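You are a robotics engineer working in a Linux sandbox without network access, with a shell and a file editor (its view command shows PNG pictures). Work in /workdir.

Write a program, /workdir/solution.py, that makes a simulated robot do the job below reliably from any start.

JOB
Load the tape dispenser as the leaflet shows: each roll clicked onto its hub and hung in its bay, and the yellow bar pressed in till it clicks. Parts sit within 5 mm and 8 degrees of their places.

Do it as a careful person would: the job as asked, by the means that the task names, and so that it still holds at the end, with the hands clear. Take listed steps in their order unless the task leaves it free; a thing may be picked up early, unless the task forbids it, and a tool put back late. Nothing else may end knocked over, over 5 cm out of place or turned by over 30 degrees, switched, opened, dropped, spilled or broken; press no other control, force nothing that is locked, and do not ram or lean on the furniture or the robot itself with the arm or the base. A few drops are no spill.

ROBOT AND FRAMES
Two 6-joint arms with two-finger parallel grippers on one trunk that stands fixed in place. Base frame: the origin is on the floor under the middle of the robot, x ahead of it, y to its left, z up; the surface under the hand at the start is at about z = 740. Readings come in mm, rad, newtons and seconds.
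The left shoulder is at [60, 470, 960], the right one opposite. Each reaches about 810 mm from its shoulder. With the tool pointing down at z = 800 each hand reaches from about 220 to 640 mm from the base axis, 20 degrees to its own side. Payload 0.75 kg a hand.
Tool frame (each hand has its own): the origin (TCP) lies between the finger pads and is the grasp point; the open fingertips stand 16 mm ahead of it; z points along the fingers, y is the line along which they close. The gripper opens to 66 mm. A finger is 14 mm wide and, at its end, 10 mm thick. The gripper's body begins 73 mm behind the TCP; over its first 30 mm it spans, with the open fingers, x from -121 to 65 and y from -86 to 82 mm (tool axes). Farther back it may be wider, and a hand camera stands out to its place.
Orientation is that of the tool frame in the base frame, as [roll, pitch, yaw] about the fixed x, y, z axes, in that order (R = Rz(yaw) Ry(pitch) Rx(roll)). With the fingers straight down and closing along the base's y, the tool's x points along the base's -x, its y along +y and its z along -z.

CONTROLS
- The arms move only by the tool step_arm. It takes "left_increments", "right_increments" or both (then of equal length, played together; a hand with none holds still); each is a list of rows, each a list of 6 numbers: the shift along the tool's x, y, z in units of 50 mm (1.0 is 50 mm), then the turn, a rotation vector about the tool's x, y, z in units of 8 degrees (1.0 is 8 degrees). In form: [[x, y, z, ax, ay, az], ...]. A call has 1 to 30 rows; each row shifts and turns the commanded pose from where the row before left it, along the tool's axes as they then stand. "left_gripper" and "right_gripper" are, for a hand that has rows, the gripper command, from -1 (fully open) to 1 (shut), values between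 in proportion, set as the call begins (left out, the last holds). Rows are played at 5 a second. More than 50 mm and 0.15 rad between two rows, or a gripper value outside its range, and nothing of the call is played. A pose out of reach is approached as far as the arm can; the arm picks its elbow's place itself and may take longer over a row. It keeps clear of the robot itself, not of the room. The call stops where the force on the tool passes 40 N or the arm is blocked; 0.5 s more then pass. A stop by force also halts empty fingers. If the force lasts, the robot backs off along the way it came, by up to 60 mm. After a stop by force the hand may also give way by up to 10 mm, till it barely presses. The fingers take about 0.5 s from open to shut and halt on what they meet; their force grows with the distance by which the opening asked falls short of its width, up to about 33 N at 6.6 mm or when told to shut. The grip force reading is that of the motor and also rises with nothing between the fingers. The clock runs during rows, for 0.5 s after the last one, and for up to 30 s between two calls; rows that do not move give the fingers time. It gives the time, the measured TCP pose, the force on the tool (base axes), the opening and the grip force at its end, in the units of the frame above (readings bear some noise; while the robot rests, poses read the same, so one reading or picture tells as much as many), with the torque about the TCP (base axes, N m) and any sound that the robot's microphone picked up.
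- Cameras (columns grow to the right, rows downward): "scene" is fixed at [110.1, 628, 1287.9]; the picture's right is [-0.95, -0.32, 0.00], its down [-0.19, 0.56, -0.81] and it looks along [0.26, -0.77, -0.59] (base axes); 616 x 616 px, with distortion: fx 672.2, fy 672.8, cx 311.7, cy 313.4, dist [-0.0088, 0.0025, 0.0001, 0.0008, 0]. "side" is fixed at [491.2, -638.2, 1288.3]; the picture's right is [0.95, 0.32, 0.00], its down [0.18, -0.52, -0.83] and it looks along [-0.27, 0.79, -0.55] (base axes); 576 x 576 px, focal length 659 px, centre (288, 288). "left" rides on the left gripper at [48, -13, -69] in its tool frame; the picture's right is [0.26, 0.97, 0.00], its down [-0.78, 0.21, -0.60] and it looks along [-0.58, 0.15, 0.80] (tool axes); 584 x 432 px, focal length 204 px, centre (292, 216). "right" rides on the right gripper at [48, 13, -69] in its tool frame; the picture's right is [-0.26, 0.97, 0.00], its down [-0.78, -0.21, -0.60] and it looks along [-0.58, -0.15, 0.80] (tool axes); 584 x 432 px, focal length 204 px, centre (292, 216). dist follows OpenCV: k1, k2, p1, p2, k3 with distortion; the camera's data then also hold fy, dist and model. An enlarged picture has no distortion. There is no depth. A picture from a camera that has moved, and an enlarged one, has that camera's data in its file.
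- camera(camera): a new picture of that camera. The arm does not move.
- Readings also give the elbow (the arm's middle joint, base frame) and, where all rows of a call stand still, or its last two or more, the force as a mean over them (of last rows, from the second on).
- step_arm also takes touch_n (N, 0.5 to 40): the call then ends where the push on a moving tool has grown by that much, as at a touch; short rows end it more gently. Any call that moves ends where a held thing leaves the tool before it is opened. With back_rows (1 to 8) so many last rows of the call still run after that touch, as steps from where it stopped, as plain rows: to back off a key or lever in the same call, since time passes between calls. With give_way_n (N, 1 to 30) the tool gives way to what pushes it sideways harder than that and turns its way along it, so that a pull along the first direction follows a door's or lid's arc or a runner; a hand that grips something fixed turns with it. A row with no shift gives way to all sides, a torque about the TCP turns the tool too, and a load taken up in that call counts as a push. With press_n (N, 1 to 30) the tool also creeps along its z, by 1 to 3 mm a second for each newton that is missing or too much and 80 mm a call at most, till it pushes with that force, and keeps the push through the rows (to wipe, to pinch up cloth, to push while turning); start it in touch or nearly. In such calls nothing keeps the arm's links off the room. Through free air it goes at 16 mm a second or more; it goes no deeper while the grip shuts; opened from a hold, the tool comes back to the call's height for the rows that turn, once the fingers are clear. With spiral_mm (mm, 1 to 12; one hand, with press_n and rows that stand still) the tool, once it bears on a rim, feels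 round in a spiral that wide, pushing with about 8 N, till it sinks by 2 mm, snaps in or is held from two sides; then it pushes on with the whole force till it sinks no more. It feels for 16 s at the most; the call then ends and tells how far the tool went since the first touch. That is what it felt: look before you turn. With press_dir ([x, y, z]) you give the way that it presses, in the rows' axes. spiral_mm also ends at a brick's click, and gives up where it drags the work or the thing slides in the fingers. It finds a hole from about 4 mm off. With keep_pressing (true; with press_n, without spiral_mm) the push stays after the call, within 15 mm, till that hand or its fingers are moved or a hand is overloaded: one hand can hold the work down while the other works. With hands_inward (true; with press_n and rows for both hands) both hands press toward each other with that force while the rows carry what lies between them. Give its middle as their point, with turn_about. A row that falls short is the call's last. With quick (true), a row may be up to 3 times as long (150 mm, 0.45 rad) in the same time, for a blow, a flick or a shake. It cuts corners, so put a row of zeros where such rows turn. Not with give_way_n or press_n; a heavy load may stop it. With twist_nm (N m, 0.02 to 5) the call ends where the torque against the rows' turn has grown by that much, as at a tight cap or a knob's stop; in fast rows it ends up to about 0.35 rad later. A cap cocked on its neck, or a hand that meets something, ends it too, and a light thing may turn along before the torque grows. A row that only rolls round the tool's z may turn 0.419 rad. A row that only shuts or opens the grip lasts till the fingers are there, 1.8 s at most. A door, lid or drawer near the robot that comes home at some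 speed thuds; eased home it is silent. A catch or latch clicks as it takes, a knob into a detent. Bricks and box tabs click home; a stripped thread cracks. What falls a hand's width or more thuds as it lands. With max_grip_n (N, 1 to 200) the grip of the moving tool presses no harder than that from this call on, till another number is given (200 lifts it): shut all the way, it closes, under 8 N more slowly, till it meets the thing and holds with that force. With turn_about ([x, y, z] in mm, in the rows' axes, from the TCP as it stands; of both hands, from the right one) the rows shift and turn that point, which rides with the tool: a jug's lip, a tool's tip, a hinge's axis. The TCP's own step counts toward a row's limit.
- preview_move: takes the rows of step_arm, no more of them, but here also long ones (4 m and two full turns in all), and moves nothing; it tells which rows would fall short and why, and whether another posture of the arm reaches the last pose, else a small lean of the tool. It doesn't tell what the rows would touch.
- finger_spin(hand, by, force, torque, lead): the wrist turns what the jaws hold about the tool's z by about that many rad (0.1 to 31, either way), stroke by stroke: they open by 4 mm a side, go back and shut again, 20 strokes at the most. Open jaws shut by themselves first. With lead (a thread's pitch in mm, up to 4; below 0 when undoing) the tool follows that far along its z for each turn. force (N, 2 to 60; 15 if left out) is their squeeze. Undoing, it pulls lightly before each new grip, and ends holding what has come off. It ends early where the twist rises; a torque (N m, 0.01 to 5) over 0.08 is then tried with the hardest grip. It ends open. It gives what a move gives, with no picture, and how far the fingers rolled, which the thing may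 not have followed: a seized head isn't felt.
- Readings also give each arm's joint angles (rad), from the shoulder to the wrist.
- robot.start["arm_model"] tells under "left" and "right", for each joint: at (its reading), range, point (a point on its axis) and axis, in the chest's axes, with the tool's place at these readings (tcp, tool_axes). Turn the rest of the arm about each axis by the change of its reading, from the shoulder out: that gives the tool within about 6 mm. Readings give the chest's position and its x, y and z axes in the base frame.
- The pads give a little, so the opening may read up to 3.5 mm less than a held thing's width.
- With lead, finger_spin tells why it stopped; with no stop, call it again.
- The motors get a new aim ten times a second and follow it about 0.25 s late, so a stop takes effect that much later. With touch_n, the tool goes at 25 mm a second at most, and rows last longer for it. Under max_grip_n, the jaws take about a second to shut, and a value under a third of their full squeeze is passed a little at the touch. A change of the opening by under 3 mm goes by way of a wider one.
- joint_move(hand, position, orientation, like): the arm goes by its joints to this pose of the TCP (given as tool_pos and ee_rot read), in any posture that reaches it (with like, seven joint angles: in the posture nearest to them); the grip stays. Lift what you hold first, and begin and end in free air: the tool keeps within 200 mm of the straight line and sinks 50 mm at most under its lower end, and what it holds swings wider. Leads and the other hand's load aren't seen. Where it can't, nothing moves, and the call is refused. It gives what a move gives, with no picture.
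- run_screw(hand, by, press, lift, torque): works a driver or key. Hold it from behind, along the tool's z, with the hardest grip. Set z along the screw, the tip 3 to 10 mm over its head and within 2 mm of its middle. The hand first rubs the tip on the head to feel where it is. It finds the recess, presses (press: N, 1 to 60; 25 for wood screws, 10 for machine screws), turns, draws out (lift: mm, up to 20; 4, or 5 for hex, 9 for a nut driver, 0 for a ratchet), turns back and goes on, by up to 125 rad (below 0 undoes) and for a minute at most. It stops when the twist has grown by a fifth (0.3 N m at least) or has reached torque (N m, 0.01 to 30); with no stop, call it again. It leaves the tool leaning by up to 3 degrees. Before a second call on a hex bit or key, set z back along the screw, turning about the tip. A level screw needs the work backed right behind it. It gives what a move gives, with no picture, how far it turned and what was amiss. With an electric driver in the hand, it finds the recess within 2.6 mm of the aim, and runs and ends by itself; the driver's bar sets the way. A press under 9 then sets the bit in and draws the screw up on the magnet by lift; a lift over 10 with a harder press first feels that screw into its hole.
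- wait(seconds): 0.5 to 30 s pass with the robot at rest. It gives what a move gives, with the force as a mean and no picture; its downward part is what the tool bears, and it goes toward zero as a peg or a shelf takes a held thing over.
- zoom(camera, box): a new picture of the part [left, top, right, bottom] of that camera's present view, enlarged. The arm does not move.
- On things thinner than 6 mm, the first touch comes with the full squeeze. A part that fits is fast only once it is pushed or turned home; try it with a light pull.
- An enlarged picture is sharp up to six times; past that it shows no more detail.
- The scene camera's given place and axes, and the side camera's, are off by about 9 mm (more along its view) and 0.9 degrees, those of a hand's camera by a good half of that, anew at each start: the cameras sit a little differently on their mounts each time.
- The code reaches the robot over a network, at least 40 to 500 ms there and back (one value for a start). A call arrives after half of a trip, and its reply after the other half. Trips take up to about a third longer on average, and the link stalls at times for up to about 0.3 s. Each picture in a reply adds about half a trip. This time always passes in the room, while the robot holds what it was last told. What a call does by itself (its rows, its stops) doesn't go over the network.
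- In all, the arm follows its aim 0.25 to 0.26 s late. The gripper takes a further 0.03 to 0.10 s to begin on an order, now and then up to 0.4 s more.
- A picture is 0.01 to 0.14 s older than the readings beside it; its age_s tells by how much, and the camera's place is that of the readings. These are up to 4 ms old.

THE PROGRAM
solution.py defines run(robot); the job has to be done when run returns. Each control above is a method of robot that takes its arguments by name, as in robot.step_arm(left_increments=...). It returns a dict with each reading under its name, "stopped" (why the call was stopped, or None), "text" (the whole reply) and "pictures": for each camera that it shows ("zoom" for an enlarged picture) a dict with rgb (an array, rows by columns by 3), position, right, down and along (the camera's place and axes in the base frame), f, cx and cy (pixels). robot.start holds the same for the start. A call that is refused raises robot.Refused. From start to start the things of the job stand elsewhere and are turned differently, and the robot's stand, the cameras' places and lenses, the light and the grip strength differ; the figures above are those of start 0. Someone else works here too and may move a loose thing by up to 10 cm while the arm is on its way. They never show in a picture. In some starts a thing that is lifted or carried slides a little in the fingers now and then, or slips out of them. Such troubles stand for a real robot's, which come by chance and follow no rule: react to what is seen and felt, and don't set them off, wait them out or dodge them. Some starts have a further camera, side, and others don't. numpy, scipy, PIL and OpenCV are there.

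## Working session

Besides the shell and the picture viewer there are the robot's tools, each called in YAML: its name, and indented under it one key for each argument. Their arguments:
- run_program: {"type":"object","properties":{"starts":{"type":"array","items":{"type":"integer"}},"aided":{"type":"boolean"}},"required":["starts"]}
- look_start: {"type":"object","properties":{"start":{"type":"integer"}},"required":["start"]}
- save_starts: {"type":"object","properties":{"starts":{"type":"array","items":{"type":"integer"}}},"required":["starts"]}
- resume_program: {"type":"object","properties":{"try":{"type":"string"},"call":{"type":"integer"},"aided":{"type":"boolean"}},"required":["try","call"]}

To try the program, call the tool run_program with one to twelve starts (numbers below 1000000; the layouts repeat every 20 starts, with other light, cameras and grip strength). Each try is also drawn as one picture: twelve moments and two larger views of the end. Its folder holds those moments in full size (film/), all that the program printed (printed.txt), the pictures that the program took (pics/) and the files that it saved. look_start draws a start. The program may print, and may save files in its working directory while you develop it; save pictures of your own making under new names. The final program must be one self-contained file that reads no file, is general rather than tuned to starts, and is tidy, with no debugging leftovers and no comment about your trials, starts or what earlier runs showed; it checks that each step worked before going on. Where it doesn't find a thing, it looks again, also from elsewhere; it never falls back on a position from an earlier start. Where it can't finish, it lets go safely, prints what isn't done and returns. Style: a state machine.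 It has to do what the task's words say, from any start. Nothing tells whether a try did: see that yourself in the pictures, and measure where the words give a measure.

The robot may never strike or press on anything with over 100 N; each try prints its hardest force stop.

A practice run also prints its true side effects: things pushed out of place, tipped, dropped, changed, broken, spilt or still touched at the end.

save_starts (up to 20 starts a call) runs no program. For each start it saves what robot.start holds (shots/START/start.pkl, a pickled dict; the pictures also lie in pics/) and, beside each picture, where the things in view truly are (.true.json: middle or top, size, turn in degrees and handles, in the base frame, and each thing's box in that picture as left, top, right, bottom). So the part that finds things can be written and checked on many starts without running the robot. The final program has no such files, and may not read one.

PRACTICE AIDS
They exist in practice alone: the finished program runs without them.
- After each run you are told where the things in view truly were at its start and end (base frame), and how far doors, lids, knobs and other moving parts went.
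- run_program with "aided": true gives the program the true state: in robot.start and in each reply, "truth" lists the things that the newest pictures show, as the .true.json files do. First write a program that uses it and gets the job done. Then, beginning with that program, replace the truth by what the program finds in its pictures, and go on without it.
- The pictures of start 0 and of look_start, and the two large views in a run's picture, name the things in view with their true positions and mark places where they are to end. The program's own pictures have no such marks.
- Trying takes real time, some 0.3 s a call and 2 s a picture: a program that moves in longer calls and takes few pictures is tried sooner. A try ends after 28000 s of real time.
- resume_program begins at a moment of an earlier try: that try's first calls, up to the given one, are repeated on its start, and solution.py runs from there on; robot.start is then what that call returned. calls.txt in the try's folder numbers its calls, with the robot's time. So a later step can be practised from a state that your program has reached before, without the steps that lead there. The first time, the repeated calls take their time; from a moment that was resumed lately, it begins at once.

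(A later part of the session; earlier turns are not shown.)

```bash
cd /workdir; cat src/10_geometry.py src/20_shapes.py
```

```text
"""Load the tape dispenser: press the bar in, click each roll onto its hub and hang it in its bay.

The hand cameras fit known shapes to their pictures. A Kalman filter turns these fits into the
places of the parts and the errors of the arms, and a state machine (class Job) does the work.
Lengths are in mm and angles in rad. A pose is a 4 x 4 matrix; a twist is a shift and a rotation vector.
"""
import copy
import itertools
import math

import cv2
import numpy as np
from scipy.spatial.distance import cdist

TABLE = 740.0
UP = np.array([0.0, 0.0, 1.0])
DOWN = np.diag([-1.0, 1.0, -1.0, 1.0])
RANDOM = np.random.default_rng(0)


# ---------------------------------------------------------------- poses

def move(x=0.0, y=0.0, z=0.0):
    pose = np.eye(4)
    pose[:3, 3] = x, y, z
    return pose


def turn(axis, angle):
    i, j = (axis + 1) % 3, (axis + 2) % 3
    pose = np.eye(4)
    pose[i, i] = pose[j, j] = math.cos(angle)
    pose[j, i] = math.sin(angle)
    pose[i, j] = -pose[j, i]
    return pose


def inv(pose):
    back = np.eye(4)
    back[:3, :3] = pose[:3, :3].T
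    back[:3, 3] = -pose[:3, 3] @ pose[:3, :3]
    return back


def carry(pose, points):
    return np.asarray(points, float) @ pose[:3, :3].T + pose[:3, 3]


def from_twist(twist):
    pose = move(*twist[:3])
    pose[:3, :3] = cv2.Rodrigues(np.array(twist[3:], float))[0]
    return pose


def to_twist(pose):
    spin = np.array([pose[2, 1] - pose[1, 2], pose[0, 2] - pose[2, 0], pose[1, 0] - pose[0, 1]]) / 2
    sine = math.sqrt(spin @ spin)
    angle = math.atan2(sine, (pose[0, 0] + pose[1, 1] + pose[2, 2] - 1) / 2)
    return np.concatenate([pose[:3, 3], spin * (angle / sine if sine > 1e-12 else 1.0)])


def from_angles(position, angles):
    return move(*position) @ turn(2, angles[2]) @ turn(1, angles[1]) @ turn(0, angles[0])


def to_angles(pose):
    return [math.atan2(pose[2, 1], pose[2, 2]), math.atan2(-pose[2, 0], math.hypot(pose[0, 0], pose[1, 0])),
            math.atan2(pose[1, 0], pose[0, 0])]


def norm(vectors):
    return np.sqrt(np.square(vectors).sum(-1))


def angle_between(a, b):
    return math.atan2(norm(np.cross(a, b)), np.dot(a, b))


def aligned(pose, axis, direction):
    """The pose, turned about its origin by the least that lays one of its axes along a direction."""
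    spin = np.cross(pose[:3, axis], direction)
    spin *= angle_between(pose[:3, axis], direction) / max(norm(spin), 1e-12)
    return pose @ from_twist([0, 0, 0, *(spin @ pose[:3, :3])])


def degrees(*angles):
    return [math.radians(angle) for angle in angles]


# ---------------------------------------------------------------- shapes

# Colours as (log red/green, log blue/green, log brightness) relative to the mat: mean and spread.
SLATE = (0.10, 0.19, -0.45), (0.07, 0.09, 0.7)
BLUE = (-0.27, 0.66, -0.1), (0.25, 0.22, 0.8)
RED = (1.2, 0.02, -0.3), (0.4, 0.15, 0.8)
WHITE = (0.2, 0.14, 0.7), (0.08, 0.08, 0.42)
KRAFT = (0.43, -0.25, 0.0), (0.1, 0.13, 0.7)
YELLOW = (0.37, -0.8, -0.1), (0.13, 0.42, 0.8)
BLACK = (0.19, 0.12, -1.3), (0.12, 0.12, 0.75)

POST_TOP, POST_Y, PEG_X, PEG_LENGTH = 63.5, -64.0, 40.0, 10.0
WALL_TOP, SEAT_Y, SEAT_Z = 90.0, 18.0, 72.0
STAND_TOP, FLANGE_LOW, FLANGE_HIGH = 25.0, 15.0, 16.0
BORE, AXLE = 38.0, 6.0
BAR_HEIGHT, BAR_WIDTH = 26.0, 18.0
FINGERTIP, PAD_X = 16.0, 3.3


def loft(rings, caps=True):
    """Corners and faces of the solid that joins a row of rings, each running counter-clockwise."""
    n, count = len(rings[0]), len(rings)
    faces = [[r * n + i, r * n + (i + 1) % n, (r + 1) * n + (i + 1) % n, (r + 1) * n + i]
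             for r in range(count - 1) for i in range(n)]
    if caps:
        faces += [list(range(n))[::-1], list(range((count - 1) * n, count * n))]
    return [corner for ring in rings for corner in ring], faces


def lathe(profile, caps=True):
    angles = np.arange(48) * math.pi / 24
    return loft([[(r * math.cos(a), r * math.sin(a), z) for a in angles] for r, z in profile], caps)


def rectangle(x0, x1, y0, y1, z):
    return [(x0, y0, z), (x1, y0, z), (x1, y1, z), (x0, y1, z)]


def rounded_box(x, y, z0, z1, r):
    def ring(inset, z):
        return [(sx * (x - r) + (r - inset) * math.cos(a + k * math.pi / 2),
                 sy * (y - r) + (r - inset) * math.sin(a + k * math.pi / 2), z)
                for k, (sx, sy) in enumerate([(1, 1), (-1, 1), (-1, -1), (1, -1)]) for a in degrees(0, 30, 60, 90)]
    arc = [(0.98 * r * (1 - math.sin(a)), r * (1 - math.cos(a))) for a in degrees(0, 22.5, 45, 67.5, 90)]
    return loft([ring(inset, z0 + rise) for inset, rise in arc] + [ring(inset, z1 - rise) for inset, rise in arc[::-1]])


class Shape:
    """A mesh with the edges that a camera can see, and boxes and tubes that bound it."""

    def __init__(self, solids, colours=(), marks=(), boxes=(), tubes=()):
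        self.colours, self.boxes, self.tubes, self.aloft = tuple(colours), list(boxes), list(tubes), False
        corners, faces = [], []
        for solid_corners, solid_faces in solids:
            faces += [[i + len(corners) for i in face] for face in solid_faces]
            corners += solid_corners
        beside, triangles, normals = {}, [], []
        for face in faces:
            ring = np.array([corners[i] for i in face], float)
            normal = np.cross(ring, np.roll(ring, -1, 0)).sum(0)
            normal /= norm(normal) + 1e-12
            for pair in zip(face, face[1:] + face[:1]):
                beside.setdefault(tuple(sorted(pair)), []).append(normal)
            triangles += [(face[0], b, c) for b, c in zip(face[1:], face[2:])]
            normals += [normal] * (len(face) - 2)
        for mark in marks:
            for i in range(len(mark)):
                beside[len(corners) + i, len(corners) + (i + 1) % len(mark)] = [UP]
            corners += mark
        self.corners, self.triangles, self.normals = np.array(corners, float), np.array(triangles), np.array(normals)
        self.edges = np.array(list(beside))
        self.sides = np.array([(pair[0], pair[-1]) for pair in beside.values()])
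        self.sharp = np.array([len(pair) == 1 or pair[0] @ pair[1] < 0.9 for pair in beside.values()])
        self.middle = (self.corners.min(0) + self.corners.max(0)) / 2
        self.radius = norm(self.corners - self.middle).max()

    def held(self):
        """The same shape up in the air, where it may be in any light and before any background."""
        twin = copy.copy(self)
        twin.colours, twin.aloft = tuple((mean, (1.4 * spread[0], 1.4 * spread[1], 1.5)) for mean, spread in self.colours), True
        return twin

    def hides(self, pose, points):
        """Which of these points, in a camera's frame, lie behind the shape at this pose."""
        corners, normals = carry(pose, self.corners), self.normals @ pose[:3, :3].T
        offsets = (normals * corners[self.triangles[:, 0]]).sum(1)
        front = offsets < 0
        a, b, c = corners[self.triangles[front].T]
        s0, s1, s2 = (points @ np.cross(u, v).T < 0 for u, v in ((a, b), (b, c), (c, a)))
        winding = (s0 & s1 & s2).astype(np.int8) - ~(s0 | s1 | s2)
        return (winding * (points @ normals[front].T - offsets[front] < -0.7)).sum(1) > 0

    def distance(self, points):
        """Signed distance of points, in the shape's frame, from its boxes and tubes."""
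        gaps = [np.maximum(low - points, points - high) for low, high in np.array(self.boxes, float)]
        r, z = norm(points[:, :2]), points[:, 2]
        gaps += [np.stack([np.maximum(r0 - r, r - r1), np.maximum(z0 - z, z - z1)], 1) for r0, r1, z0, z1 in self.tubes]
        return np.min([norm(np.maximum(gap, 0)) + np.minimum(gap.max(1), 0) for gap in gaps], 0)


def dispenser_shape():
    """Origin under the base; the bar's post lies toward -y and the bays side by side along x."""
    half = [(50, 16), (22, WALL_TOP), (13.5, WALL_TOP), (6.6, 79), (6.6, 69), (3, 66)]
    wall = [(SEAT_Y + y, z) for y, z in half] + [(SEAT_Y - y, z) for y, z in half[::-1]]
    solids = [rounded_box(66, 80, 0, 16, 4.7), loft([rectangle(-58, 58, -75, -53, z) for z in (16, POST_TOP)])]
    boxes = [((-66, -80, 0), (66, 80, 16)), ((-58, -75, 0), (58, -53, POST_TOP))]
    for x in (-55.75, -17.25, 5.25, 55.75):
        solids.append(loft([[(x + side, y, z) for y, z in wall] for side in (-4, 4)]))
    for y, z in ((23, WALL_TOP), (31, 75), (40, 55), (48, 33)):
        boxes.append(((-60, SEAT_Y - y, 0), (60, SEAT_Y + y, z)))
    sockets = [rectangle(x - 6.8, x + 6.8, POST_Y - 6.8, POST_Y + 6.8, POST_TOP) for x in (-PEG_X, PEG_X)]
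    return Shape(solids, [SLATE], sockets, boxes)


def bar_shape():
    """Origin between the feet of the pegs, x along the bar."""
    pegs = [loft([rectangle(x - 5, x + 5, -5, 5, z) for z in (0, PEG_LENGTH)]) for x in (-PEG_X, PEG_X)]
    return Shape([rounded_box(58, BAR_WIDTH / 2, PEG_LENGTH, BAR_HEIGHT, 2)] + pegs, [YELLOW],
                 [rectangle(-55.4, 55.4, -7, 7, BAR_HEIGHT)], [((-58, -9, 0), (58, 9, BAR_HEIGHT))])


def roll_shape(radius, width, colour):
    ring = lathe([(BORE, 0), (radius, 0), (radius, width), (BORE, width), (BORE, 0)], caps=False)
    return Shape([ring], [colour], tubes=[(BORE, radius, 0, width)])


def hub_shape(width, colours, radius=None):
    """Origin at the axle's end on the flange side; with a radius, the hub bears its roll."""
    top = FLANGE_HIGH + width
    outside = [(42.5, FLANGE_LOW), (42.5, FLANGE_HIGH), (37.4, FLANGE_HIGH)]
    if radius:
        outside[2:] = [(radius, FLANGE_HIGH), (radius, top), (BORE, top), (BORE, top - 3)]
    profile = [(AXLE, 0), (AXLE, FLANGE_LOW), *outside, (37.4, top - 3), (34, top + 1), (31, top + 1), (31, top - 1),
               (AXLE, top - 1), (AXLE, top + 14.5), (AXLE - 0.5, top + 15.5), (AXLE - 1.5, top + 16)]
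    tubes = [(-99, radius or 42.5, FLANGE_LOW, top + 1), (-99, AXLE, 0, top + 16)]
    return Shape([lathe(profile)], colours, tubes=tubes)


def fingers_shape(opening):
    """The blades of the two fingers in the tool frame; only their outlines count."""
    rings = [[(-17.1, 4.1, -28), (17.7, 2.5, -28), (16.5, 21.6, -28), (-17.1, 18, -28)],
             rectangle(-1.8, 8.3, 0, 0.5, FINGERTIP)]
    shape = Shape([loft([[(x, side * (opening / 2 + y), z) for x, y, z in ring[::side]] for ring in rings])
                   for side in (1, -1)], [BLACK])
    keep = shape.corners[shape.edges, 2].max(1) > 0
    shape.edges, shape.sides, shape.sharp = shape.edges[keep], shape.sides[keep], np.zeros(keep.sum(), bool)
    return shape


def hand_shape(opening):
    """A little more than the fingers and the gripper's body: all that may be in the way of a view."""
    levels = [(-75, -26, 22, 25), (-56, -30, 27, 24), (-44, -31, 30, 23), (-34, -26, 29, 22), (-26, -20, 19, 21),
              (17, -3, 9.5, 2)]
    solids = [loft([[(x, side * (opening / 2 + y), z) for x, y, z in rectangle(x0, x1, -0.8, thick, z)[::side]]
                    for z, x0, x1, thick in levels]) for side in (1, -1)]
    solids.append(loft([rectangle(-33, 33, -77, 77, z) for z in (-135, -73)]))
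    solids.append(loft([rectangle(-115, -30, -25, 25, z) for z in (-140, -88)]))
    return Shape(solids)
```

```bash
cd /workdir; cat src/30_vision.py src/40_arm.py
```

```text
# ---------------------------------------------------------------- fitting shapes to pictures

MAT = np.array([83.0, 102.0, 89.5])
NOISE = RANDOM.normal(size=(6000, 6))


def log_colour(rgb):
    """Log red/green, log blue/green and log brightness."""
    return np.log(rgb + 8) @ np.float32([[1, 0, 1 / 3], [-1, -1, 1 / 3], [0, 1, 1 / 3]])


def colour_gains(picture):
    """Factors that give the mat its own colour; the black fingers give the first guess of the camera's cast."""
    rgb = cv2.blur(np.asarray(picture['rgb'], np.float32), (3, 3)).reshape(-1, 3)
    low, high = np.percentile(rgb.sum(1), (8, 22))
    black = rgb[(rgb.sum(1) >= low) & (rgb.sum(1) <= high)].mean(0) + 1
    gains = (black.mean() / black) ** 0.9
    for _ in range(4):
        is_mat = norm((log_colour(rgb * gains) - log_colour(MAT)) / (0.1, 0.1, 0.8)) < 1
        if is_mat.mean() > 0.015:
            gains = MAT / np.median(rgb[is_mat], 0)
    return gains


class View:
    """One picture, with the maps of colour and of edges that the fits read."""

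    def __init__(self, picture, gains):
        self.f, self.centre, self.gains = picture['f'], np.array([picture['cx'], picture['cy']]) - 0.5, gains
        self.rgb = cv2.GaussianBlur(np.float32(picture['rgb'] * gains), (0, 0), 0.7)
        self.size = np.array(self.rgb.shape[1::-1])
        self.colour = log_colour(self.rgb) - log_colour(MAT)
        self.maps = {}

    def project(self, points):
        return points[..., :2] / np.maximum(points[..., 2:], 1.0) * self.f + self.centre

    def likeness(self, colours):
        """For each pixel, how well it matches one of these colours, from 0 to 1."""
        if colours not in self.maps:
            misfit = np.min([norm((self.colour - mean) / spread) for mean, spread in colours], 0)
            self.maps[colours] = (1 / (1 + (misfit / 1.3) ** 6)).astype(np.float32)
        return self.maps[colours]

    def ridges(self, blur):
        """For eight directions, how clearly an edge runs across that direction near each pixel."""
        if blur not in self.maps:
            smooth = cv2.GaussianBlur(self.rgb, (0, 0), 1.0)
            smooth_x, smooth_y = (cv2.Sobel(smooth, -1, *order) / 8 for order in ((1, 0), (0, 1)))
            xx, xy, yy = ((a * b).sum(2) / (smooth.mean(2) + 30) ** 2
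                          for a, b in ((smooth_x, smooth_x), (smooth_x, smooth_y), (smooth_y, smooth_y)))
            layers = []
            for k in range(8):
                c, s = math.cos(k * math.pi / 8), math.sin(k * math.pi / 8)
                across = np.maximum(c * c * xx + 2 * c * s * xy + s * s * yy, 0)
                layer = across / (xx + yy + 0.05 ** 2)
                layers.append(cv2.GaussianBlur(layer ** 3, (0, 0), blur))
            self.maps[blur] = np.array(layers)
        return self.maps[blur]

    def nearest_edges(self, pixels, normals, reach):
        """How far along its normal each pixel is from an edge, and how sure that is."""
        steps = np.arange(-3 * reach - 3, 3 * reach + 3.1, 0.5)
        along = normals[:, ::-1] * [-1, 1]
        lines = (pixels[:, None] + steps[:, None] * normals[:, None]).astype(np.float32)
        profile = np.mean([cv2.remap(self.rgb, lines + np.float32(k * along[:, None]), None, cv2.INTER_LINEAR,
                                     borderMode=cv2.BORDER_REPLICATE) for k in (-1.5, 0, 1.5)], 0)
        slope = norm(profile[:, 2:] - profile[:, :-2])
        before, here, after = slope[:, :-2], slope[:, 1:-1], slope[:, 2:]
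        offset = steps[2:-2] + np.clip(0.25 * (after - before) / np.maximum(2 * here - after - before, 1e-6), -0.25, 0.25)
        contrast = (here / (profile[:, 2:-2].mean(2) + 30)) ** 2
        weight = ((here >= before) & (here > after)) * contrast / (contrast + 0.09 ** 2)
        weight *= np.exp(-0.5 * (offset / reach) ** 2) * (0.2 + here / (here.max(1, keepdims=True) + 1e-9))
        total = weight.sum(1)
        return (weight * offset).sum(1) / (total + 1e-9), total / (total + 0.15)


class Outline:
    """Points on the visible edges of a shape, at a pose in the camera's frame."""

    def __init__(self, view, shape, pose, blockers, count):
        self.view, self.shape = view, shape
        start, end = shape.corners[shape.edges.T]
        front = ((shape.sides * (start - inv(pose)[:3, 3])[:, None]).sum(2) < 0).T
        depth = np.minimum(carry(pose, start)[:, 2], carry(pose, end)[:, 2])
        shown = ((front[0] != front[1]) | (front[0] & shape.sharp)) & (depth > 5)
        start, way = start[shown], (end - start)[shown]
        lengths = norm(view.project(carry(pose, start + way)) - view.project(carry(pose, start))).clip(1e-6, 600)
        ends = np.cumsum(lengths)
        marks = np.arange(1.5, lengths.sum(), max(3.0, lengths.sum() / count))
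        edge = np.searchsorted(ends, marks)
        points, way = start[edge] + way[edge] * (1 - (ends[edge] - marks) / lengths[edge])[:, None], way[edge]
        seen = carry(pose, points)
        own = ~shape.hides(pose, seen)
        pixels = view.project(seen)
        free = own & (pixels > 3).all(1) & (pixels < view.size - 4).all(1)
        for other, other_pose in blockers:
            free[free] = ~other.hides(other_pose, seen[free])
        self.points, self.way, self.share = points[free], way[free], free.sum() / max(own.sum(), 1)
        self.pixels, self.normals, self.slopes = self.linearise(pose)
        self.beside = [side * 2.5 * self.normals for side in (1, -1)]
        rays = [np.c_[(self.pixels + step - view.centre) / view.f, np.ones(len(step))] for step in self.beside]
        self.inside = [shape.hides(pose, 3000 * ray) for ray in rays]

    def linearise(self, pose):
        """Pixels, edge normals, and how a twist of the shape moves each pixel along its normal."""
        seen = carry(pose, self.points)
        pixels = self.view.project(seen)
        along = self.view.project(carry(pose, self.points + 1e-3 * self.way)) - pixels
        normals = along[:, ::-1] * [-1, 1] / (norm(along)[:, None] + 1e-12)
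        pull = np.c_[normals * self.view.f, -(normals * (pixels - self.view.centre)).sum(1)] / seen[:, 2:] @ pose[:3, :3]
        return pixels, normals, np.c_[pull, np.cross(self.points, pull)]

    def scores(self, pose, twists, blur):
        """How well edges and colours agree with the picture after each of these twists."""
        view = self.view
        spin = twists[:, None, 3:]
        swing = np.cross(spin, self.points)
        pixels = view.project(carry(pose, self.points + twists[:, None, :3] + swing + np.cross(spin, swing) / 2))

        def index(at):
            at = np.clip(np.rint(at), 0, view.size - 1).astype(int)
            return at[..., 1], at[..., 0]
        direction = np.rint(np.arctan2(self.normals[:, 1], self.normals[:, 0]) * 8 / math.pi).astype(int) % 8
        edges = view.ridges(blur)[(direction, *index(pixels))].mean(1)
        likeness = cv2.GaussianBlur(view.likeness(self.shape.colours), (0, 0), blur / 2)
        found, inside = np.hstack([likeness[index(pixels + step)] for step in self.beside]), np.hstack(self.inside)
        around = 0.25 if self.shape.aloft else (found @ ~inside) / max((~inside).sum(), 1)
        return edges, (found @ inside) / max(inside.sum(), 1) - around


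class Fit:
    """A shape's pose in the camera's frame, refined from a guess, with its covariance and quality."""

    def __init__(self, view, shape, pose, expected, covariance, blockers):
        self.pose, self.quality, self.share, self.good, self.sure = pose, 0.0, 0.0, False, False
        prior = np.linalg.inv(covariance)
        for reaches in ((3, 3, 2), (2, 1.5, 1.2), (1, 1, 1)):
            outline = Outline(view, shape, self.pose, blockers, 900)
            if len(outline.points) < 20:
                return
            for reach in reaches:
                pixels, normals, slopes = outline.linearise(self.pose)
                offsets, weights = view.nearest_edges(pixels, normals, reach)
                weighted = slopes.T * weights / (1.2 * reach) ** 2
                information, pull = weighted @ slopes, weighted @ offsets
                step = np.linalg.solve(information + prior, pull + prior @ to_twist(inv(self.pose) @ expected))
                self.pose = self.pose @ from_twist(step)
        self.covariance = np.linalg.inv(information + np.diag([1e-4] * 3 + [1.0] * 3))
        self.measured = self.covariance @ (pull - information @ step)
        self.share, self.edge = outline.share, weights.mean()
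        self.colour = outline.scores(self.pose, np.zeros((1, 6)), 1.0)[1][0]
        self.quality = self.edge + 0.3 * self.colour
        self.good = self.edge > 0.5 and self.colour > (0.12 if shape.aloft or {YELLOW, KRAFT} & set(shape.colours) else 0.3)
        self.sure = self.good and self.quality > 0.78


def likely_poses(view, shape, pose, covariance, blockers, tries, keep):
    """The best distinct poses among random draws round a pose, each with its score."""
    outline = Outline(view, shape, pose, blockers, 300)
    if len(outline.points) < 15:
        return []
    root = np.linalg.cholesky(covariance)
    spread = math.sqrt(((outline.slopes @ root) ** 2).sum(1).mean())
    blur = 1.0 if spread < 4 else 2.0 if spread < 12 else 4.0
    twists = NOISE[:tries] * np.linspace(0, 1, tries)[:, None] ** 0.2 * 1.5 @ root.T
    edges, colours = outline.scores(pose, twists, blur)
    scores, best = edges + 0.5 * colours, []
    for _ in range(keep):
        top = twists[scores.argmax()]
        scores[norm((twists - top) @ outline.slopes.T) < 1.5 * blur * math.sqrt(len(outline.points))] = -9
        for size in (0.3, 0.15, 0.08):
            near = top + np.vstack([np.zeros(6), NOISE[:min(tries // 15, 150)] @ root.T * size])
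            edges, colours = outline.scores(pose, near, max(1.0, blur / 2))
            top = near[(edges + 0.5 * colours).argmax()]
        best.append(((edges + 0.5 * colours).max(), pose @ from_twist(top)))
    return best


def best_fit(view, shape, expected, covariance, blockers):
    tries, keep = (1500, 3) if covariance[:3, :3].trace() < 60 else (6000, 6)
    guesses = [expected] + [pose for _, pose in likely_poses(view, shape, expected, covariance, blockers, tries, keep)]
    return max((Fit(view, shape, pose, expected, covariance, blockers) for pose in guesses), key=lambda fit: fit.quality)


def colour_peaks(view, camera, shape, rest, yaws, count):
    """Places on the table whose colours look like the shape lying in its resting pose."""
    cell, corner = 3.0, np.array([190.0, -450.0])
    corners = carry(rest, shape.corners)
    x, y = np.meshgrid(corner[0] + cell * np.arange(170), corner[1] + cell * np.arange(320))
    level = TABLE + 0.7 * corners[:, 2].max() + 0.3 * corners[:, 2].min() if len(shape.boxes) < 2 else TABLE + 30
    pixels = view.project(carry(inv(camera), np.dstack([x, y, np.full(x.shape, level)])))
    plan = cv2.remap(view.likeness(shape.colours), pixels.astype(np.float32), None, cv2.INTER_LINEAR)
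    half, layers = int(shape.radius / cell) + 8, []
    for yaw in yaws:
        inside = np.zeros((2 * half + 1,) * 2, np.uint8)
        for triangle in (carry(turn(2, yaw), corners)[shape.triangles, :2] / cell + half).round().astype(np.int32):
            cv2.fillConvexPoly(inside, triangle, 1)
        around = cv2.dilate(inside, np.ones((13, 13), np.uint8)) - cv2.dilate(inside, np.ones((5, 5), np.uint8))
        layers.append(cv2.filter2D(plan, -1, np.float32(inside / inside.sum() - around / around.sum())))
    response, peaks = np.max(layers, 0), []
    for _ in range(count):
        peak = np.unravel_index(response.argmax(), response.shape)
        if response[peak] > max(0.03, 0.3 * np.max(layers)):
            peaks.append(move(x[peak], y[peak], TABLE) @ turn(2, yaws[np.argmax(layers, 0)[peak]]) @ rest)
        response[np.hypot(x - x[peak], y - y[peak]) < 0.7 * shape.radius] = -1
    return peaks


# ---------------------------------------------------------------- the arms

def camera_pose(picture):
    left, _, right = np.linalg.svd(np.array([picture['right'], picture['down'], picture['along']], float).T)
    pose = move(*picture['position'])
    pose[:3, :3] = left @ right
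    return pose


class Arm:
    """One arm as its motors read it. Joint angles are kept unmirrored, the same for both arms."""

    LIMITS = np.array([(-3.05, 3.05), (-1.81, 1.22), (0.04, 3.1), (-3.05, 3.05), (-1.83, 2.19), (-3.05, 3.05)])
    DROOP = np.array([0.0, -0.024, -0.008, 0.0, -0.002, 0.0])
    PLAY = np.array([0.0045, 0.014, 0.006, 0.003, 0.0015, 0.002])
    STIFFNESS = np.array([50, 265, 227, 20, 60, 15])
    AXES = (2, 1, 1, 0, 1, 0)
    UPPER, FORE, HAND = (59.55, 0.0, 300.0), 300.0, 199.7
    LINKS = (move(), move(), move(*UPPER) @ turn(1, -math.pi / 2), move(FORE), move(), move())
    FLANGE = move(HAND) @ turn(1, math.pi / 2)
    REACH = norm(UPPER) + FORE

    def __init__(self, side, start):
        self.side, self.outward = side, 1 if side == 'left' else -1
        self.signs = np.array([-self.outward, 1, 1, -self.outward, 1, -self.outward])
        self.shoulder = np.add(start['chest position'], start['arm_model'][side]['point'][1]).round()
        self.read(start)
        self.mount = inv(self.pose(self.q)) @ camera_pose(start['pictures'][side])
        self.droop, self.play, self.aim, self.looked_from = self.DROOP, self.PLAY, self.q + self.DROOP, self.q
        self.whole, self.calibrated, self.placed = None, False, False
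        self.load, self.hold, self.asked, self.way_out = None, 0.0, self.opening, None

    def read(self, reply):
        """Take in a reply; the reading of the tool's pose sharpens the coarser joint readings."""
        q = np.delete(reply[self.side + '_joint angles'], 2) * self.signs
        weights = np.array([7, 7, 7, 1200, 1200, 1200])
        slopes = self.slopes(self.pose, q) * weights[:, None]
        error = self.gap(self.pose(q), from_angles(reply[self.side + '_tool_pos'], reply[self.side + '_ee_rot'])) * weights
        self.q = q + np.linalg.solve(slopes.T @ slopes + np.eye(6) * 1200 ** 2, slopes.T @ error)
        self.opening, self.force = reply[self.side + '_opening'], np.array(reply[self.side + '_force'])

    def has_lost_load(self):
        return self.load is not None and self.opening < self.hold - 6

    @staticmethod
    def gap(pose, goal):
        """Shift and turn from one pose to another, in base axes."""
        return np.concatenate([goal[:3, 3] - pose[:3, 3], to_twist(goal @ inv(pose))[3:]])

    def slopes(self, model, q):
        here = model(q)
        return np.array([self.gap(here, model(q + step)) for step in np.eye(6) * 1e-5]).T / 1e-5

    def frames(self, q):
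        frames = [move(*self.shoulder)]
        for link, axis, angle in zip(self.LINKS, self.AXES, q):
            frames.append(frames[-1] @ link @ turn(axis, angle))
        return frames[1:] + [frames[-1] @ self.FLANGE]

    def pose(self, q):
        return self.frames(q)[-1]

    def weight(self, q):
        """Roughly the torque of the arm's own weight on each joint (N m)."""
        frames = self.frames(q)
        masses = [(1, 0.0094, frames[2][:3, 3]), (2, 0.0069, frames[3][:3, 3]), (5, 0.0083, carry(frames[6], (-15, 0, -90)))]
        torques = np.zeros(6)
        for j, (frame, axis) in enumerate(zip(frames, self.AXES)):
            lever = sum(force * (point - frame[:3, 3]) for last, force, point in masses if j <= last)
            torques[j] = frame[0, axis] * lever[1] - frame[1, axis] * lever[0]
        return torques

    def overreach(self, pose):
        return norm(pose[:3, 3] - self.HAND * pose[:3, 2] - self.shoulder) - self.REACH

    def solve(self, pose):
        """Both sets of joint angles that give this pose; none if it is out of reach."""
        wrist = pose[:3, 3] - self.HAND * pose[:3, 2] - self.shoulder
        span, upper = norm(wrist), norm(self.UPPER)
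        if not 10 < span < self.REACH - 0.1:
            return []
        heading, rise = math.atan2(wrist[1], wrist[0]), math.asin(wrist[2] / span)
        at_shoulder = math.acos((upper ** 2 + span ** 2 - self.FORE ** 2) / (2 * upper * span))
        pitch = math.acos((self.FORE ** 2 + span ** 2 - upper ** 2) / (2 * self.FORE * span)) - rise
        shoulder = math.pi / 2 - rise - at_shoulder - math.atan2(self.UPPER[0], self.UPPER[2])
        m = (turn(1, -pitch) @ turn(2, -heading) @ pose)[:3, :3] @ self.FLANGE[:3, :3].T
        return [np.array([heading, shoulder, pitch - shoulder + math.pi / 2, math.atan2(s * m[1, 0], -s * m[2, 0]),
                          s * math.acos(min(1.0, max(-1.0, m[0, 0]))), math.atan2(s * m[0, 1], s * m[0, 2])])
                for s in (1, -1)]

    def ease(self, q):
        """1 well inside the arm's range, 0 or less at a joint limit, at full stretch or with the wrist straight."""
        upper = norm(self.UPPER)
        bend = q[2] - math.atan2(self.UPPER[0], self.UPPER[2])
        span = math.sqrt(upper ** 2 + self.FORE ** 2 + 2 * upper * self.FORE * math.cos(bend))
        margins = np.minimum(q - self.LIMITS[:, 0], self.LIMITS[:, 1] - q)
        return min(1.0, (margins.min() - 0.05) / 0.25, (self.REACH - 3 - span) / 30, (abs(q[4]) - 0.2) / 0.4)


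# ---------------------------------------------------------------- what is known of the world

class Thing:
    """A part: its pose is in the base frame or, while an arm holds it, in that arm's tool frame."""

    def __init__(self, name, shape, rests, yaws=(0.0,), spins=(0.0,)):
        self.name, self.shape, self.rests, self.yaws, self.spins = name, shape, rests, yaws, spins
        self.pose, self.holder = None, None
        self.round = len(yaws) == 1

    def variances(self, spread):
        return (np.array(spread) * [1, 1, 1, 1, 1, 0.01 if self.round else 1]) ** 2


class World:
    """Kalman filter over the errors of both arms and the poses of the things."""

    BASE, OFFSET, SAG, LOCAL, MOUNT = (slice(6 * k, 6 * k + 6) for k in range(5))
    LOCAL_SPREAD = np.array([1.2, 1.2, 1.2, 0.006, 0.006, 0.006])
    ARM_SPREAD = np.concatenate([(4, 4, 8, 0.01, 0.01, 0.01), [0.025] * 6, (1e-4, 0.002, 0.004, 0.012, 0.012, 0.012),
                                 LOCAL_SPREAD, (4, 4, 8, 0.007, 0.007, 0.007)])
    MIDDLE = move(400, 50, TABLE)

    def __init__(self, arms, things):
        sizes = [30] * len(arms) + [6] * len(things)
        self.at = {owner: np.arange(end - size, end) for owner, size, end in zip(arms + things, sizes, np.cumsum(sizes))}
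        self.state = np.zeros(sum(sizes))
        self.covariance = np.diag(np.concatenate([self.ARM_SPREAD] * len(arms) + [np.ones(6 * len(things))]) ** 2)

    def tool(self, arm, q=None, state=None):
        """Where the tool truly is at these joint readings."""
        q = arm.q if q is None else q
        errors = (self.state if state is None else state)[self.at[arm]]
        bent = arm.pose(q + errors[self.OFFSET] + errors[self.SAG] * arm.weight(q))
        return self.MIDDLE @ from_twist(errors[self.BASE]) @ inv(self.MIDDLE) @ bent @ from_twist(errors[self.LOCAL])

    def mount(self, arm, state=None):
        return arm.mount @ from_twist((self.state if state is None else state)[self.at[arm]][self.MOUNT])

    def camera(self, arm, state=None):
        return self.tool(arm, state=state) @ self.mount(arm, state)

    def pose(self, thing, state=None):
        pose = thing.pose @ from_twist((self.state if state is None else state)[self.at[thing]])
        return pose if thing.holder is None else self.tool(thing.holder, state=state) @ pose

    def in_hand(self, thing):
        return thing.pose @ from_twist(self.state[self.at[thing]])

    def joints(self, arm, goal, near, rounds=3):
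        """The joint readings, nearest to those given, at which the tool is truly at the goal."""
        q = near
        for _ in range(rounds):
            options = arm.solve(goal @ inv(self.tool(arm, q)) @ arm.pose(q))
            if not options:
                return None
            q = min(options, key=lambda option: np.abs(option - near).sum())
        return q

    def put(self, thing, pose, spread, holder=None):
        """Start afresh on a thing, from a pose in the base frame."""
        thing.pose, thing.holder = pose if holder is None else inv(self.tool(holder)) @ pose, holder
        at = self.at[thing]
        self.state[at] = self.covariance[at, :] = self.covariance[:, at] = 0
        self.loosen(thing, spread)

    def loosen(self, thing, spread):
        at = self.at[thing]
        self.covariance[at, at] += thing.variances(spread)

    def drift(self, arm):
        """The part of an arm's error that no model explains changes as the arm moves."""
        kept = math.exp(-norm(arm.q - arm.looked_from) / 2.0 - 0.005)
        at, arm.looked_from = self.at[arm][self.LOCAL], arm.q
        self.state[at] *= kept
        self.covariance[at, :] *= kept
        self.covariance[:, at] *= kept
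        self.covariance[at, at] += (1 - kept ** 2) * self.LOCAL_SPREAD ** 2

    def linearise(self, arm, thing, state):
        """The thing's pose in the arm's camera frame, and how it depends on the state."""
        def seen(at_state):
            return inv(self.camera(arm, at_state)) @ self.pose(thing, at_state)
        pose, slopes = seen(state), np.zeros((6, len(state)))
        for i in np.concatenate([self.at[owner] for owner in {arm, thing, thing.holder or arm}]):
            nudged = state.copy()
            nudged[i] += 1e-5
            slopes[:, i] = to_twist(inv(pose) @ seen(nudged)) / 1e-5
        return pose, slopes

    def expect(self, arm, thing):
        pose, slopes = self.linearise(arm, thing, self.state)
        return pose, slopes @ self.covariance @ slopes.T

    def update(self, arm, thing, fit, gate=math.inf):
        """Take in a fit, unless it disagrees with what is known by more than the gate allows."""
        ray = inv(fit.pose)[:3, 3] - thing.shape.middle
        noise = fit.covariance * 2 + np.diag([0.15] * 3 + [0.002] * 3) ** 2
        noise[:3, :3] += np.outer(ray, ray) * 0.005 ** 2
        state = self.state
        for _ in range(3):
            pose, slopes = self.linearise(arm, thing, state)
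            difference = to_twist(inv(pose) @ fit.pose) + fit.measured + slopes @ (state - self.state)
            if thing.round:
                difference[5] = 0
            weight = np.linalg.inv(slopes @ self.covariance @ slopes.T + noise)
            gain = self.covariance @ slopes.T @ weight
            state = self.state + gain @ difference
        self.surprise = difference @ weight @ difference
        if self.surprise > gate:
            return False
        self.state = state
        self.covariance -= gain @ slopes @ self.covariance
        self.covariance = (self.covariance + self.covariance.T) / 2
        return True
```

```bash
cd /workdir; cat src/50_eyes.py src/60_motion.py
```

```text
# ---------------------------------------------------------------- looking

RESTING = (1.0, 1.0, 0.2, 0.002, 0.002, 0.02)
SHIFTED = (40.0, 40.0, 0.2, 0.002, 0.002, 0.4)
GRASPED = (2.5, 2.5, 2.5, 0.05, 0.05, 0.05)
ASKEW = (7.0, 7.0, 7.0, 0.15, 0.15, 0.15)
ENOUGH_SHOWING = 0.2


class Eyes:
    """Takes pictures with the hand cameras and keeps the world up to date."""

    def __init__(self, robot, world, arms, things, fingers):
        self.robot, self.world, self.arms, self.things, self.fingers = robot, world, arms, things, fingers

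    def view(self, arm, picture):
        """A whole picture, which also gives the camera's colour balance."""
        arm.whole = View(picture, colour_gains(picture))
        return arm.whole

    def snap(self, arm):
        for each in self.arms:
            self.world.drift(each)
        return self.view(arm, self.robot.camera(camera=arm.side)['pictures'][arm.side])

    def close_up(self, arm, targets):
        """An enlarged picture of shapes, each given with its pose in the camera's frame and its leeway in mm."""
        size, pixels = arm.whole.size, []
        for shape, pose, leeway in targets:
            corners = np.clip(arm.whole.project(carry(pose, shape.corners)), 0, size)
            margin = 8 + leeway * arm.whole.f / norm(pose[:3, 3])
            pixels += [corners.min(0) - margin, corners.max(0) + margin]
        low, high = np.clip(np.min(pixels, 0), 0, size), np.clip(np.max(pixels, 0), 0, size)
        half = size / 2 * np.clip(((high - low) / size).max(), 0.25, 1.0)
        middle = np.clip((low + high) / 2, half, size - half)
        reply = self.robot.zoom(camera=arm.side, box=[int(v) for v in (*(middle - half), *(middle + half))])
        return View(reply['pictures']['zoom'], arm.whole.gains)

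    def blockers(self, arm, ignored, tool=None):
        """What may block the arm's camera, with the tool where it is or at another pose."""
        world = self.world
        here = inv(world.camera(arm))
        there = here if tool is None else inv(tool @ world.mount(arm))
        hands = [(hand_shape(each.opening), (here if each is arm else there) @ world.tool(each)) for each in self.arms]
        return hands + [(thing.shape, (here if thing.holder is arm else there) @ world.pose(thing))
                        for thing in self.things if thing not in ignored and thing.pose is not None]

    def showing(self, arm, thing, tool=None):
        """The share of a thing's outline that is in sight."""
        camera = self.world.camera(arm) if tool is None else tool @ self.world.mount(arm)
        return Outline(arm.whole, thing.shape, inv(camera) @ self.world.pose(thing), self.blockers(arm, [thing], tool), 200).share

    def calibrate(self, arm, view):
        """The fingers in the picture show how the camera sits on the hand. True if they did."""
        self.fingers.shape = fingers_shape(arm.opening)
        self.world.put(self.fingers, self.world.tool(arm), (0.2, 0.1, 0.2, 0.001, 0.001, 0.001), arm)
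        expected, covariance = self.world.expect(arm, self.fingers)
        fit = best_fit(view, self.fingers.shape, expected, covariance, [])
        return fit.good and self.world.update(arm, self.fingers, fit, 40)

    def absorb(self, arm, thing, fit):
        """Take in a fit; if it disagrees with what was known, then the thing has shifted."""
        for spread in (np.zeros(6), GRASPED if thing.holder else 3 * np.array(RESTING), ASKEW):
            self.world.loosen(thing, spread)
            if self.world.update(arm, thing, fit, 35):
                return True
        return False

    def track(self, arm, view, thing):
        """Fit a thing near where it should be. True if it was seen there."""
        expected, covariance = self.world.expect(arm, thing)
        shape, blockers = thing.shape.held() if thing.holder else thing.shape, self.blockers(arm, [thing])

        def attempt(slack):
            return best_fit(view, shape, expected, covariance + np.diag(thing.variances(slack)), blockers)
        fit = attempt(GRASPED if thing.holder else 2 * np.array(RESTING))
        if not fit.sure:
            second = attempt(ASKEW)
            fit = second if second.quality > fit.quality + 0.04 else fit
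        return fit.good and fit.share > ENOUGH_SHOWING / 2 and self.absorb(arm, thing, fit)

    def look(self, arm, things):
        """Take an enlarged picture of things. Returns those that should be in sight but are not where they were."""
        for each in self.arms:
            self.world.drift(each)
        things = [thing for thing in things if self.showing(arm, thing) > ENOUGH_SHOWING]
        if not things:
            return []
        expectations = [self.world.expect(arm, thing) for thing in things]
        view = self.close_up(arm, [(thing.shape, pose, 3 * math.sqrt(covariance[:3, :3].trace()))
                                   for thing, (pose, covariance) in zip(things, expectations)])
        return [thing for thing in things if not self.track(arm, view, thing)]

    def detect(self, arm, view, thing, riders=()):
        """Search a whole picture for a thing resting anywhere, and make sure in a close-up. True if it was found."""
        camera, blockers = self.world.camera(arm), self.blockers(arm, [thing, *riders])
        covariance = np.diag(thing.variances((7, 7, 6, 0.03, 0.03, 0.07)))
        tries, keep = (1500, 2) if len(thing.spins) == 1 else (600, 1)
        guesses = []
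        for rest in thing.rests:
            for peak, spin in itertools.product(colour_peaks(view, camera, thing.shape, rest, thing.yaws, 3), thing.spins):
                guess = inv(camera) @ peak @ turn(2, spin)
                guesses += [(*found, rest) for found in likely_poses(view, thing.shape, guess, covariance, blockers, tries, keep)]
        guesses.sort(key=lambda guess: -guess[0])
        fits = [(Fit(view, thing.shape, pose, pose, covariance, blockers), rest) for _, pose, rest in guesses[:5]]
        fits = sorted(((fit, rest) for fit, rest in fits if fit.good and fit.share > 0.6), key=lambda pair: -pair[0].quality)
        for rough, rest in fits[:3]:
            fit = best_fit(self.close_up(arm, [(thing.shape, rough.pose, 10)]), thing.shape, rough.pose, covariance / 4, blockers)
            if fit.sure:
                lying = aligned(camera @ fit.pose @ inv(rest), 2, UP)
                lying[2, 3] = TABLE
                carried = [lying @ rest @ inv(self.world.pose(thing)) @ self.world.pose(rider) for rider in riders]
                self.world.put(thing, lying @ rest, SHIFTED)
                for rider, pose in zip(riders, carried):
                    self.world.put(rider, pose, GRASPED)
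                return self.absorb(arm, thing, fit)
        return False


# ---------------------------------------------------------------- keeping clear

TIP = move(PAD_X, 0, FINGERTIP)
BODY_BALLS = np.array([(x, y, -79, 5) for x in (-12, 12) for y in (-71, -58, -44, -28, -10, 10, 28, 44, 58, 71)]
                      + [(side * (26 - abs(y) / 7), y, -93, 6) for side in (1, -1) for y in range(-70, 71, 20)]
                      + [(x, y, z, 16) for x, z in ((-76, -122), (-98, -106)) for y in (-10, 10)]
                      + [(-45, 0, -120, 16), (53, 6, -77, 15), (53, -6, -77, 15), (-6, 0, -118, 33), (0, 0, -165, 40)], float)


def finger_balls(opening):
    return np.array([(x, side * (opening / 2 + y), z, r) for side in (1, -1) for x, y, z, r in (
        (1, 1, 13, 3), (5.5, 1, 13, 3), (-1, 2, 4, 5), (6, 2, 4, 5), (-3, 5, -8, 7), (7, 5, -8, 7), (-7, 9, -22, 11),
        (7, 9, -22, 11), (-15, 11, -42, 15), (14, 11, -42, 15), (-12, 12, -62, 15), (10, 12, -62, 15))])


def ball_gap(some, others):
    near = others[norm(others[:, :3] - some[:, :3].mean(0)) < 450]
    return (cdist(some[:, :3], near[:, :3]) - some[:, 3:] - near[:, 3]).min(initial=99)


def hull_points(shape):
    return shape.corners[::len(shape.corners) // 90 | 1]


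class Room:
    """Distances between an arm, with what it holds, and everything else."""

    def __init__(self, world, arms, things):
        self.world, self.arms, self.things = world, arms, things
        self.back, self.left, self.right = 650.0, 400.0, -400.0
        self.stands = []
        self.stand_shape = Shape([lathe([(25, 0), (25, 40)])], tubes=[(-99, 25, 0, STAND_TOP + FLANGE_LOW)])

    def mark_out(self, hubs):
        """The leaflet stands close behind the hubs' stands, and other people's things lie beyond them."""
        places = np.array([self.world.pose(hub)[:3, 3] for hub in hubs])
        self.stands = [move(x, y, TABLE) for x, y, _ in places]
        self.back, self.left, self.right = places[:, 0].max() + 59, places[:, 1].max() + 105, places[:, 1].min() - 170

    @staticmethod
    def links(arm, tool, q):
        """Balls (x, y, z, radius) along the upper arm and the forearm."""
        elbow = arm.shoulder + (turn(2, q[0]) @ turn(1, q[1]))[:3, :3] @ arm.UPPER
        wrist = tool[:3, 3] - arm.HAND * tool[:3, 2]
        steps = np.arange(1, 7)[:, None] / 6
        return np.c_[np.vstack([arm.shoulder + (elbow - arm.shoulder) * steps, elbow + (wrist - elbow) * steps]), np.full(12, 45)]

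    def arm_balls(self, arm, tool, q, opening):
        hand = np.vstack([finger_balls(opening), BODY_BALLS])
        return np.vstack([np.c_[carry(tool, hand[:, :3]), hand[:, 3]], self.links(arm, tool, q)])

    def surroundings(self, points):
        x, y, z = (points - (0, 0, TABLE)).T
        leaflet = np.maximum((self.back - x) * 0.88 + z * 0.47, z - 280)
        tall = np.max([self.left + 200 - y, z - 200, 250 - x], 0)
        return np.min([z, leaflet, tall, np.maximum(self.left - y, z - 90), np.maximum(y - self.right, z - 50),
                       np.maximum(x - 200, z - 105)], 0)

    def leeway(self, thing, points):
        """How far points of a thing that lies on the table are from all else."""
        gaps = [other.shape.distance(carry(inv(self.world.pose(other)), points)).min() for other in self.things
                if other is not thing and other.pose is not None]
        gaps += [self.stand_shape.distance(carry(inv(stand), points)).min() for stand in self.stands]
        return min(*gaps, self.back - points[:, 0].max())

    def checker(self, arm, opening, other_arm, cargo=None, touching=()):
        """A function of a tool pose and its joint angles that gives the least gap to anything, in mm.

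        The other arm is given as balls. The fingers and the cargo (points in the tool frame) may touch
        the things named in touching.
        """
        world = self.world
        solids = [(thing.shape, inv(world.pose(thing)), thing in touching) for thing in self.things
                  if thing.pose is not None and thing.holder is not arm and not (thing.holder and thing in touching)]
        solids += [(self.stand_shape, inv(stand), bool(touching)) for stand in self.stands]
        cargo = np.zeros((0, 3)) if cargo is None else cargo
        hand = np.vstack([BODY_BALLS, finger_balls(opening), np.c_[cargo, np.zeros(len(cargo))]])
        body = 12 + len(BODY_BALLS)
        allowance = (np.arange(12 + len(hand)) >= body) * 10.0 * bool(touching)

        def gap(tool, q, rival=other_arm):
            balls = np.vstack([self.links(arm, tool, q), np.c_[carry(tool, hand[:, :3]), hand[:, 3]]])
            least = min(40, (self.surroundings(balls[:, :3]) - balls[:, 3] + allowance).min())
            for shape, into, touched in solids:
                some = balls[:body] if touched else balls
                points = carry(into, some[:, :3])
                near = norm(points - shape.middle) - some[:, 3] < shape.radius + least
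                if near.any():
                    least = min(least, (shape.distance(points[near]) - some[near, 3]).min())
            return min(least, ball_gap(balls[:len(balls) - len(cargo) * bool(touching)], rival))
        return gap

    def route(self, arm, goal):
        """Joint angles to pass on the way to a goal, ending with it; None if no clear way is found."""
        world, start, other = self.world, arm.q, self.arms[1 - self.arms.index(arm)]
        cargo = None if arm.load is None else carry(world.in_hand(arm.load), hull_points(arm.load.shape))
        checker = self.checker(arm, arm.opening, self.arm_balls(other, world.tool(other), other.q, other.opening), cargo)

        def gap(q):
            return checker(world.tool(arm, q), q)
        ends = [(q, gap(q)) for q in (start, goal)]

        def clear(a, b):
            for t in np.linspace(0, 1, int(np.abs(b - a).max() / 0.05) + 3)[1:-1]:
                q = a + (b - a) * t
                if gap(q) < min(25, *(least - 3 + 60 * np.abs(q - end).max() for end, least in ends)):
                    return False
            return True

        def raised(q, height):
            return world.joints(arm, move(-0.4 * height, 0.4 * height * arm.outward, height) @ world.tool(arm, q), q)
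        ways = [[]] + [way for h in (50, 100, 170) for way in
                       ([raised(start, h)], [raised(goal, h)], [raised(start, h), raised(goal, h)])]
        ways += [[(start + goal) / 2 + RANDOM.normal(size=6) * 0.35 - (0, 0.3, 0, 0, 0, 0)] for _ in range(40)]
        for way in ways:
            if all(q is not None and ((q > arm.LIMITS[:, 0] + 0.05) & (q < arm.LIMITS[:, 1] - 0.05)).all() and gap(q) > 25
                   for q in way) and all(map(clear, [start] + way, way + [goal])):
                return way + [goal]
        return None


# ---------------------------------------------------------------- moving

class Setback(Exception):
    """A step did not work; the job looks at how things stand and goes on from there."""


class Motion:
    """Drives the arms by their joints, making up for the droop and the friction of each."""

    def __init__(self, robot, world, room, arms):
        self.robot, self.world, self.room, self.arms = robot, world, room, arms
        self.clicks = 0

    def call(self, arm, aim, control, **arguments):
        """Run a control that leaves the arm's motors aiming at these joint angles."""
        try:
            reply = control(**arguments)
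        except self.robot.Refused as refusal:
            raise Setback('the %s arm was refused a move: %s' % (arm.side, refusal))
        for each in self.arms:
            each.read(reply)
        arm.aim = arm.q if reply['stopped'] else aim
        self.clicks += any(sound in str(reply.get('heard')) for sound in ('click', 'snap'))
        if reply['stopped']:
            raise Setback('the %s arm was stopped: %s' % (arm.side, reply['stopped']))
        for each in self.arms:
            if each.has_lost_load():
                raise Setback('the %s slipped from the %s hand' % (each.load.name, each.side))

    def play(self, arm, aims, still=1, **options):
        poses = [arm.pose(q) for q in (arm.aim, *aims)]
        rows = [(to_twist(inv(a) @ b) / np.repeat([50, math.radians(8)], 3)).tolist() for a, b in zip(poses, poses[1:])]
        self.call(arm, aims[-1], self.robot.step_arm, **{arm.side + '_increments': rows + [[0.0] * 6] * still}, **options)

    def rest(self, arm, **options):
        """Aim the motors so that the arm stays where it is and pushes on nothing."""
        self.play(arm, [(arm.aim + arm.q + arm.droop) / 2, arm.q + arm.droop], 2, **options)

    def grip(self, arm, opening):
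        arm.asked = opening
        self.rest(arm, **{arm.side + '_gripper': max(-1.0, 1 - opening / 33)})

    @staticmethod
    def learn(arm, direction):
        """After a free move each joint lags its aim by its droop and its play."""
        miss = (arm.aim - arm.q - arm.droop - direction * arm.play) * np.abs(direction)
        arm.droop = arm.droop + miss * (0.25, 0.35, 0.35, 0.25, 0.25, 0.25)
        arm.play = np.clip(arm.play + direction * miss * (0.2, 0.35, 0.15, 0.05, 0.03, 0.03), 0.5 * arm.PLAY, 2 * arm.PLAY)

    def travel(self, arm, goal):
        """Go through free air to these joint angles."""
        way = self.room.route(arm, goal)
        if way is None:
            raise Setback('no clear way for the %s arm' % arm.side)
        for q in way:
            direction = np.sign(q - arm.q)
            aim = np.clip(q + arm.droop + direction * arm.play, *arm.LIMITS.T)
            self.call(arm, aim, self.robot.joint_move, hand=arm.side, position=arm.pose(aim)[:3, 3].tolist(),
                      orientation=to_angles(arm.pose(aim)), like=np.insert(aim * arm.signs, 2, 0).tolist())
            if np.abs(arm.q - q).max() > 0.15:
                raise Setback('the %s arm did not get there' % arm.side)
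        self.call(arm, arm.aim, self.robot.wait, seconds=0.5)
        self.learn(arm, direction)

    def step(self, arm, goal, pace=6.0, free=True):
        """Move the tool to a pose nearby, at a pace in mm a row. Returns by how far it missed."""
        q = self.world.joints(arm, goal, arm.q)
        if q is None or np.abs(q - arm.q).max() > 0.8:
            raise Setback('out of reach of the %s arm' % arm.side)
        change, gap = q - arm.q, arm.gap(self.world.tool(arm), goal)
        direction = np.sign(change) * (np.abs(change) > 0.2 * arm.PLAY)
        lead = arm.q + arm.droop + direction * arm.play
        count = min(int(max(norm(gap[:3]), 150 * norm(gap[3:])) / pace) + 1, 28)
        self.play(arm, [lead + change * (k + 1) / count for k in range(count)])
        if free:
            self.learn(arm, direction)
        return norm(arm.gap(self.world.tool(arm), goal) * (1, 1, 1, 40, 40, 40))

    def glide(self, arm, goal, stride=20.0, pace=6.0):
        """Move the tool along a straight line, correcting after each stride."""
        start = self.world.tool(arm)
        way = to_twist(inv(start) @ goal)
        count = int(max(norm(way[:3]), 150 * norm(way[3:])) / stride) + 1
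        for k in range(count):
            miss = self.step(arm, start @ from_twist(way * (k + 1) / count), pace)
            if miss > 14:
                raise Setback('something is in the way of the %s hand' % arm.side)
        return miss

    def settle(self, arm, goal, precision):
        """Glide to a pose and go on correcting until the tool rests close to it."""
        miss = self.glide(arm, goal, 14.0)
        for attempt in range(10):
            if miss < precision * (1 + 0.1 * attempt):
                return
            miss = self.step(arm, goal)
        raise Setback('the %s hand does not come to rest in its place' % arm.side)

    def lower(self, arm, goal, depth):
        """Lower the load to a goal through a mouth at that height above it; where it catches, lift it and try again."""
        for _ in range(4):
            self.glide(arm, shifted(goal, UP, depth + 8))
            self.step(arm, shifted(goal, UP, depth + 3), 3.0)
            for height in np.linspace(depth + 3, 0, int(depth / 5) + 3)[1:]:
                miss = self.step(arm, shifted(goal, UP, height), 3.0, free=False)
                if miss > 5:
                    break
            if miss < 4.5:
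                return
        raise Setback('the %s has caught on an edge' % arm.load.name)

    def press(self, arm, force, depth):
        """Push straight down, harder and harder, until something clicks. True if it did."""
        clicks, start = self.clicks, self.world.tool(arm)[:3, 3]
        for level in np.arange(6, force + 0.1, 3):
            levers = arm.slopes(arm.pose, arm.q)[:3] / 1000
            missing = np.clip((level * UP - arm.force) * (0.4, 0.4, 0.9), -6, 6)
            self.play(arm, [arm.aim - missing @ levers / arm.STIFFNESS], 2)
            if self.clicks > clicks or norm(self.world.tool(arm)[:3, 3] - start) > depth:
                break
        self.rest(arm)
        return self.clicks > clicks
```

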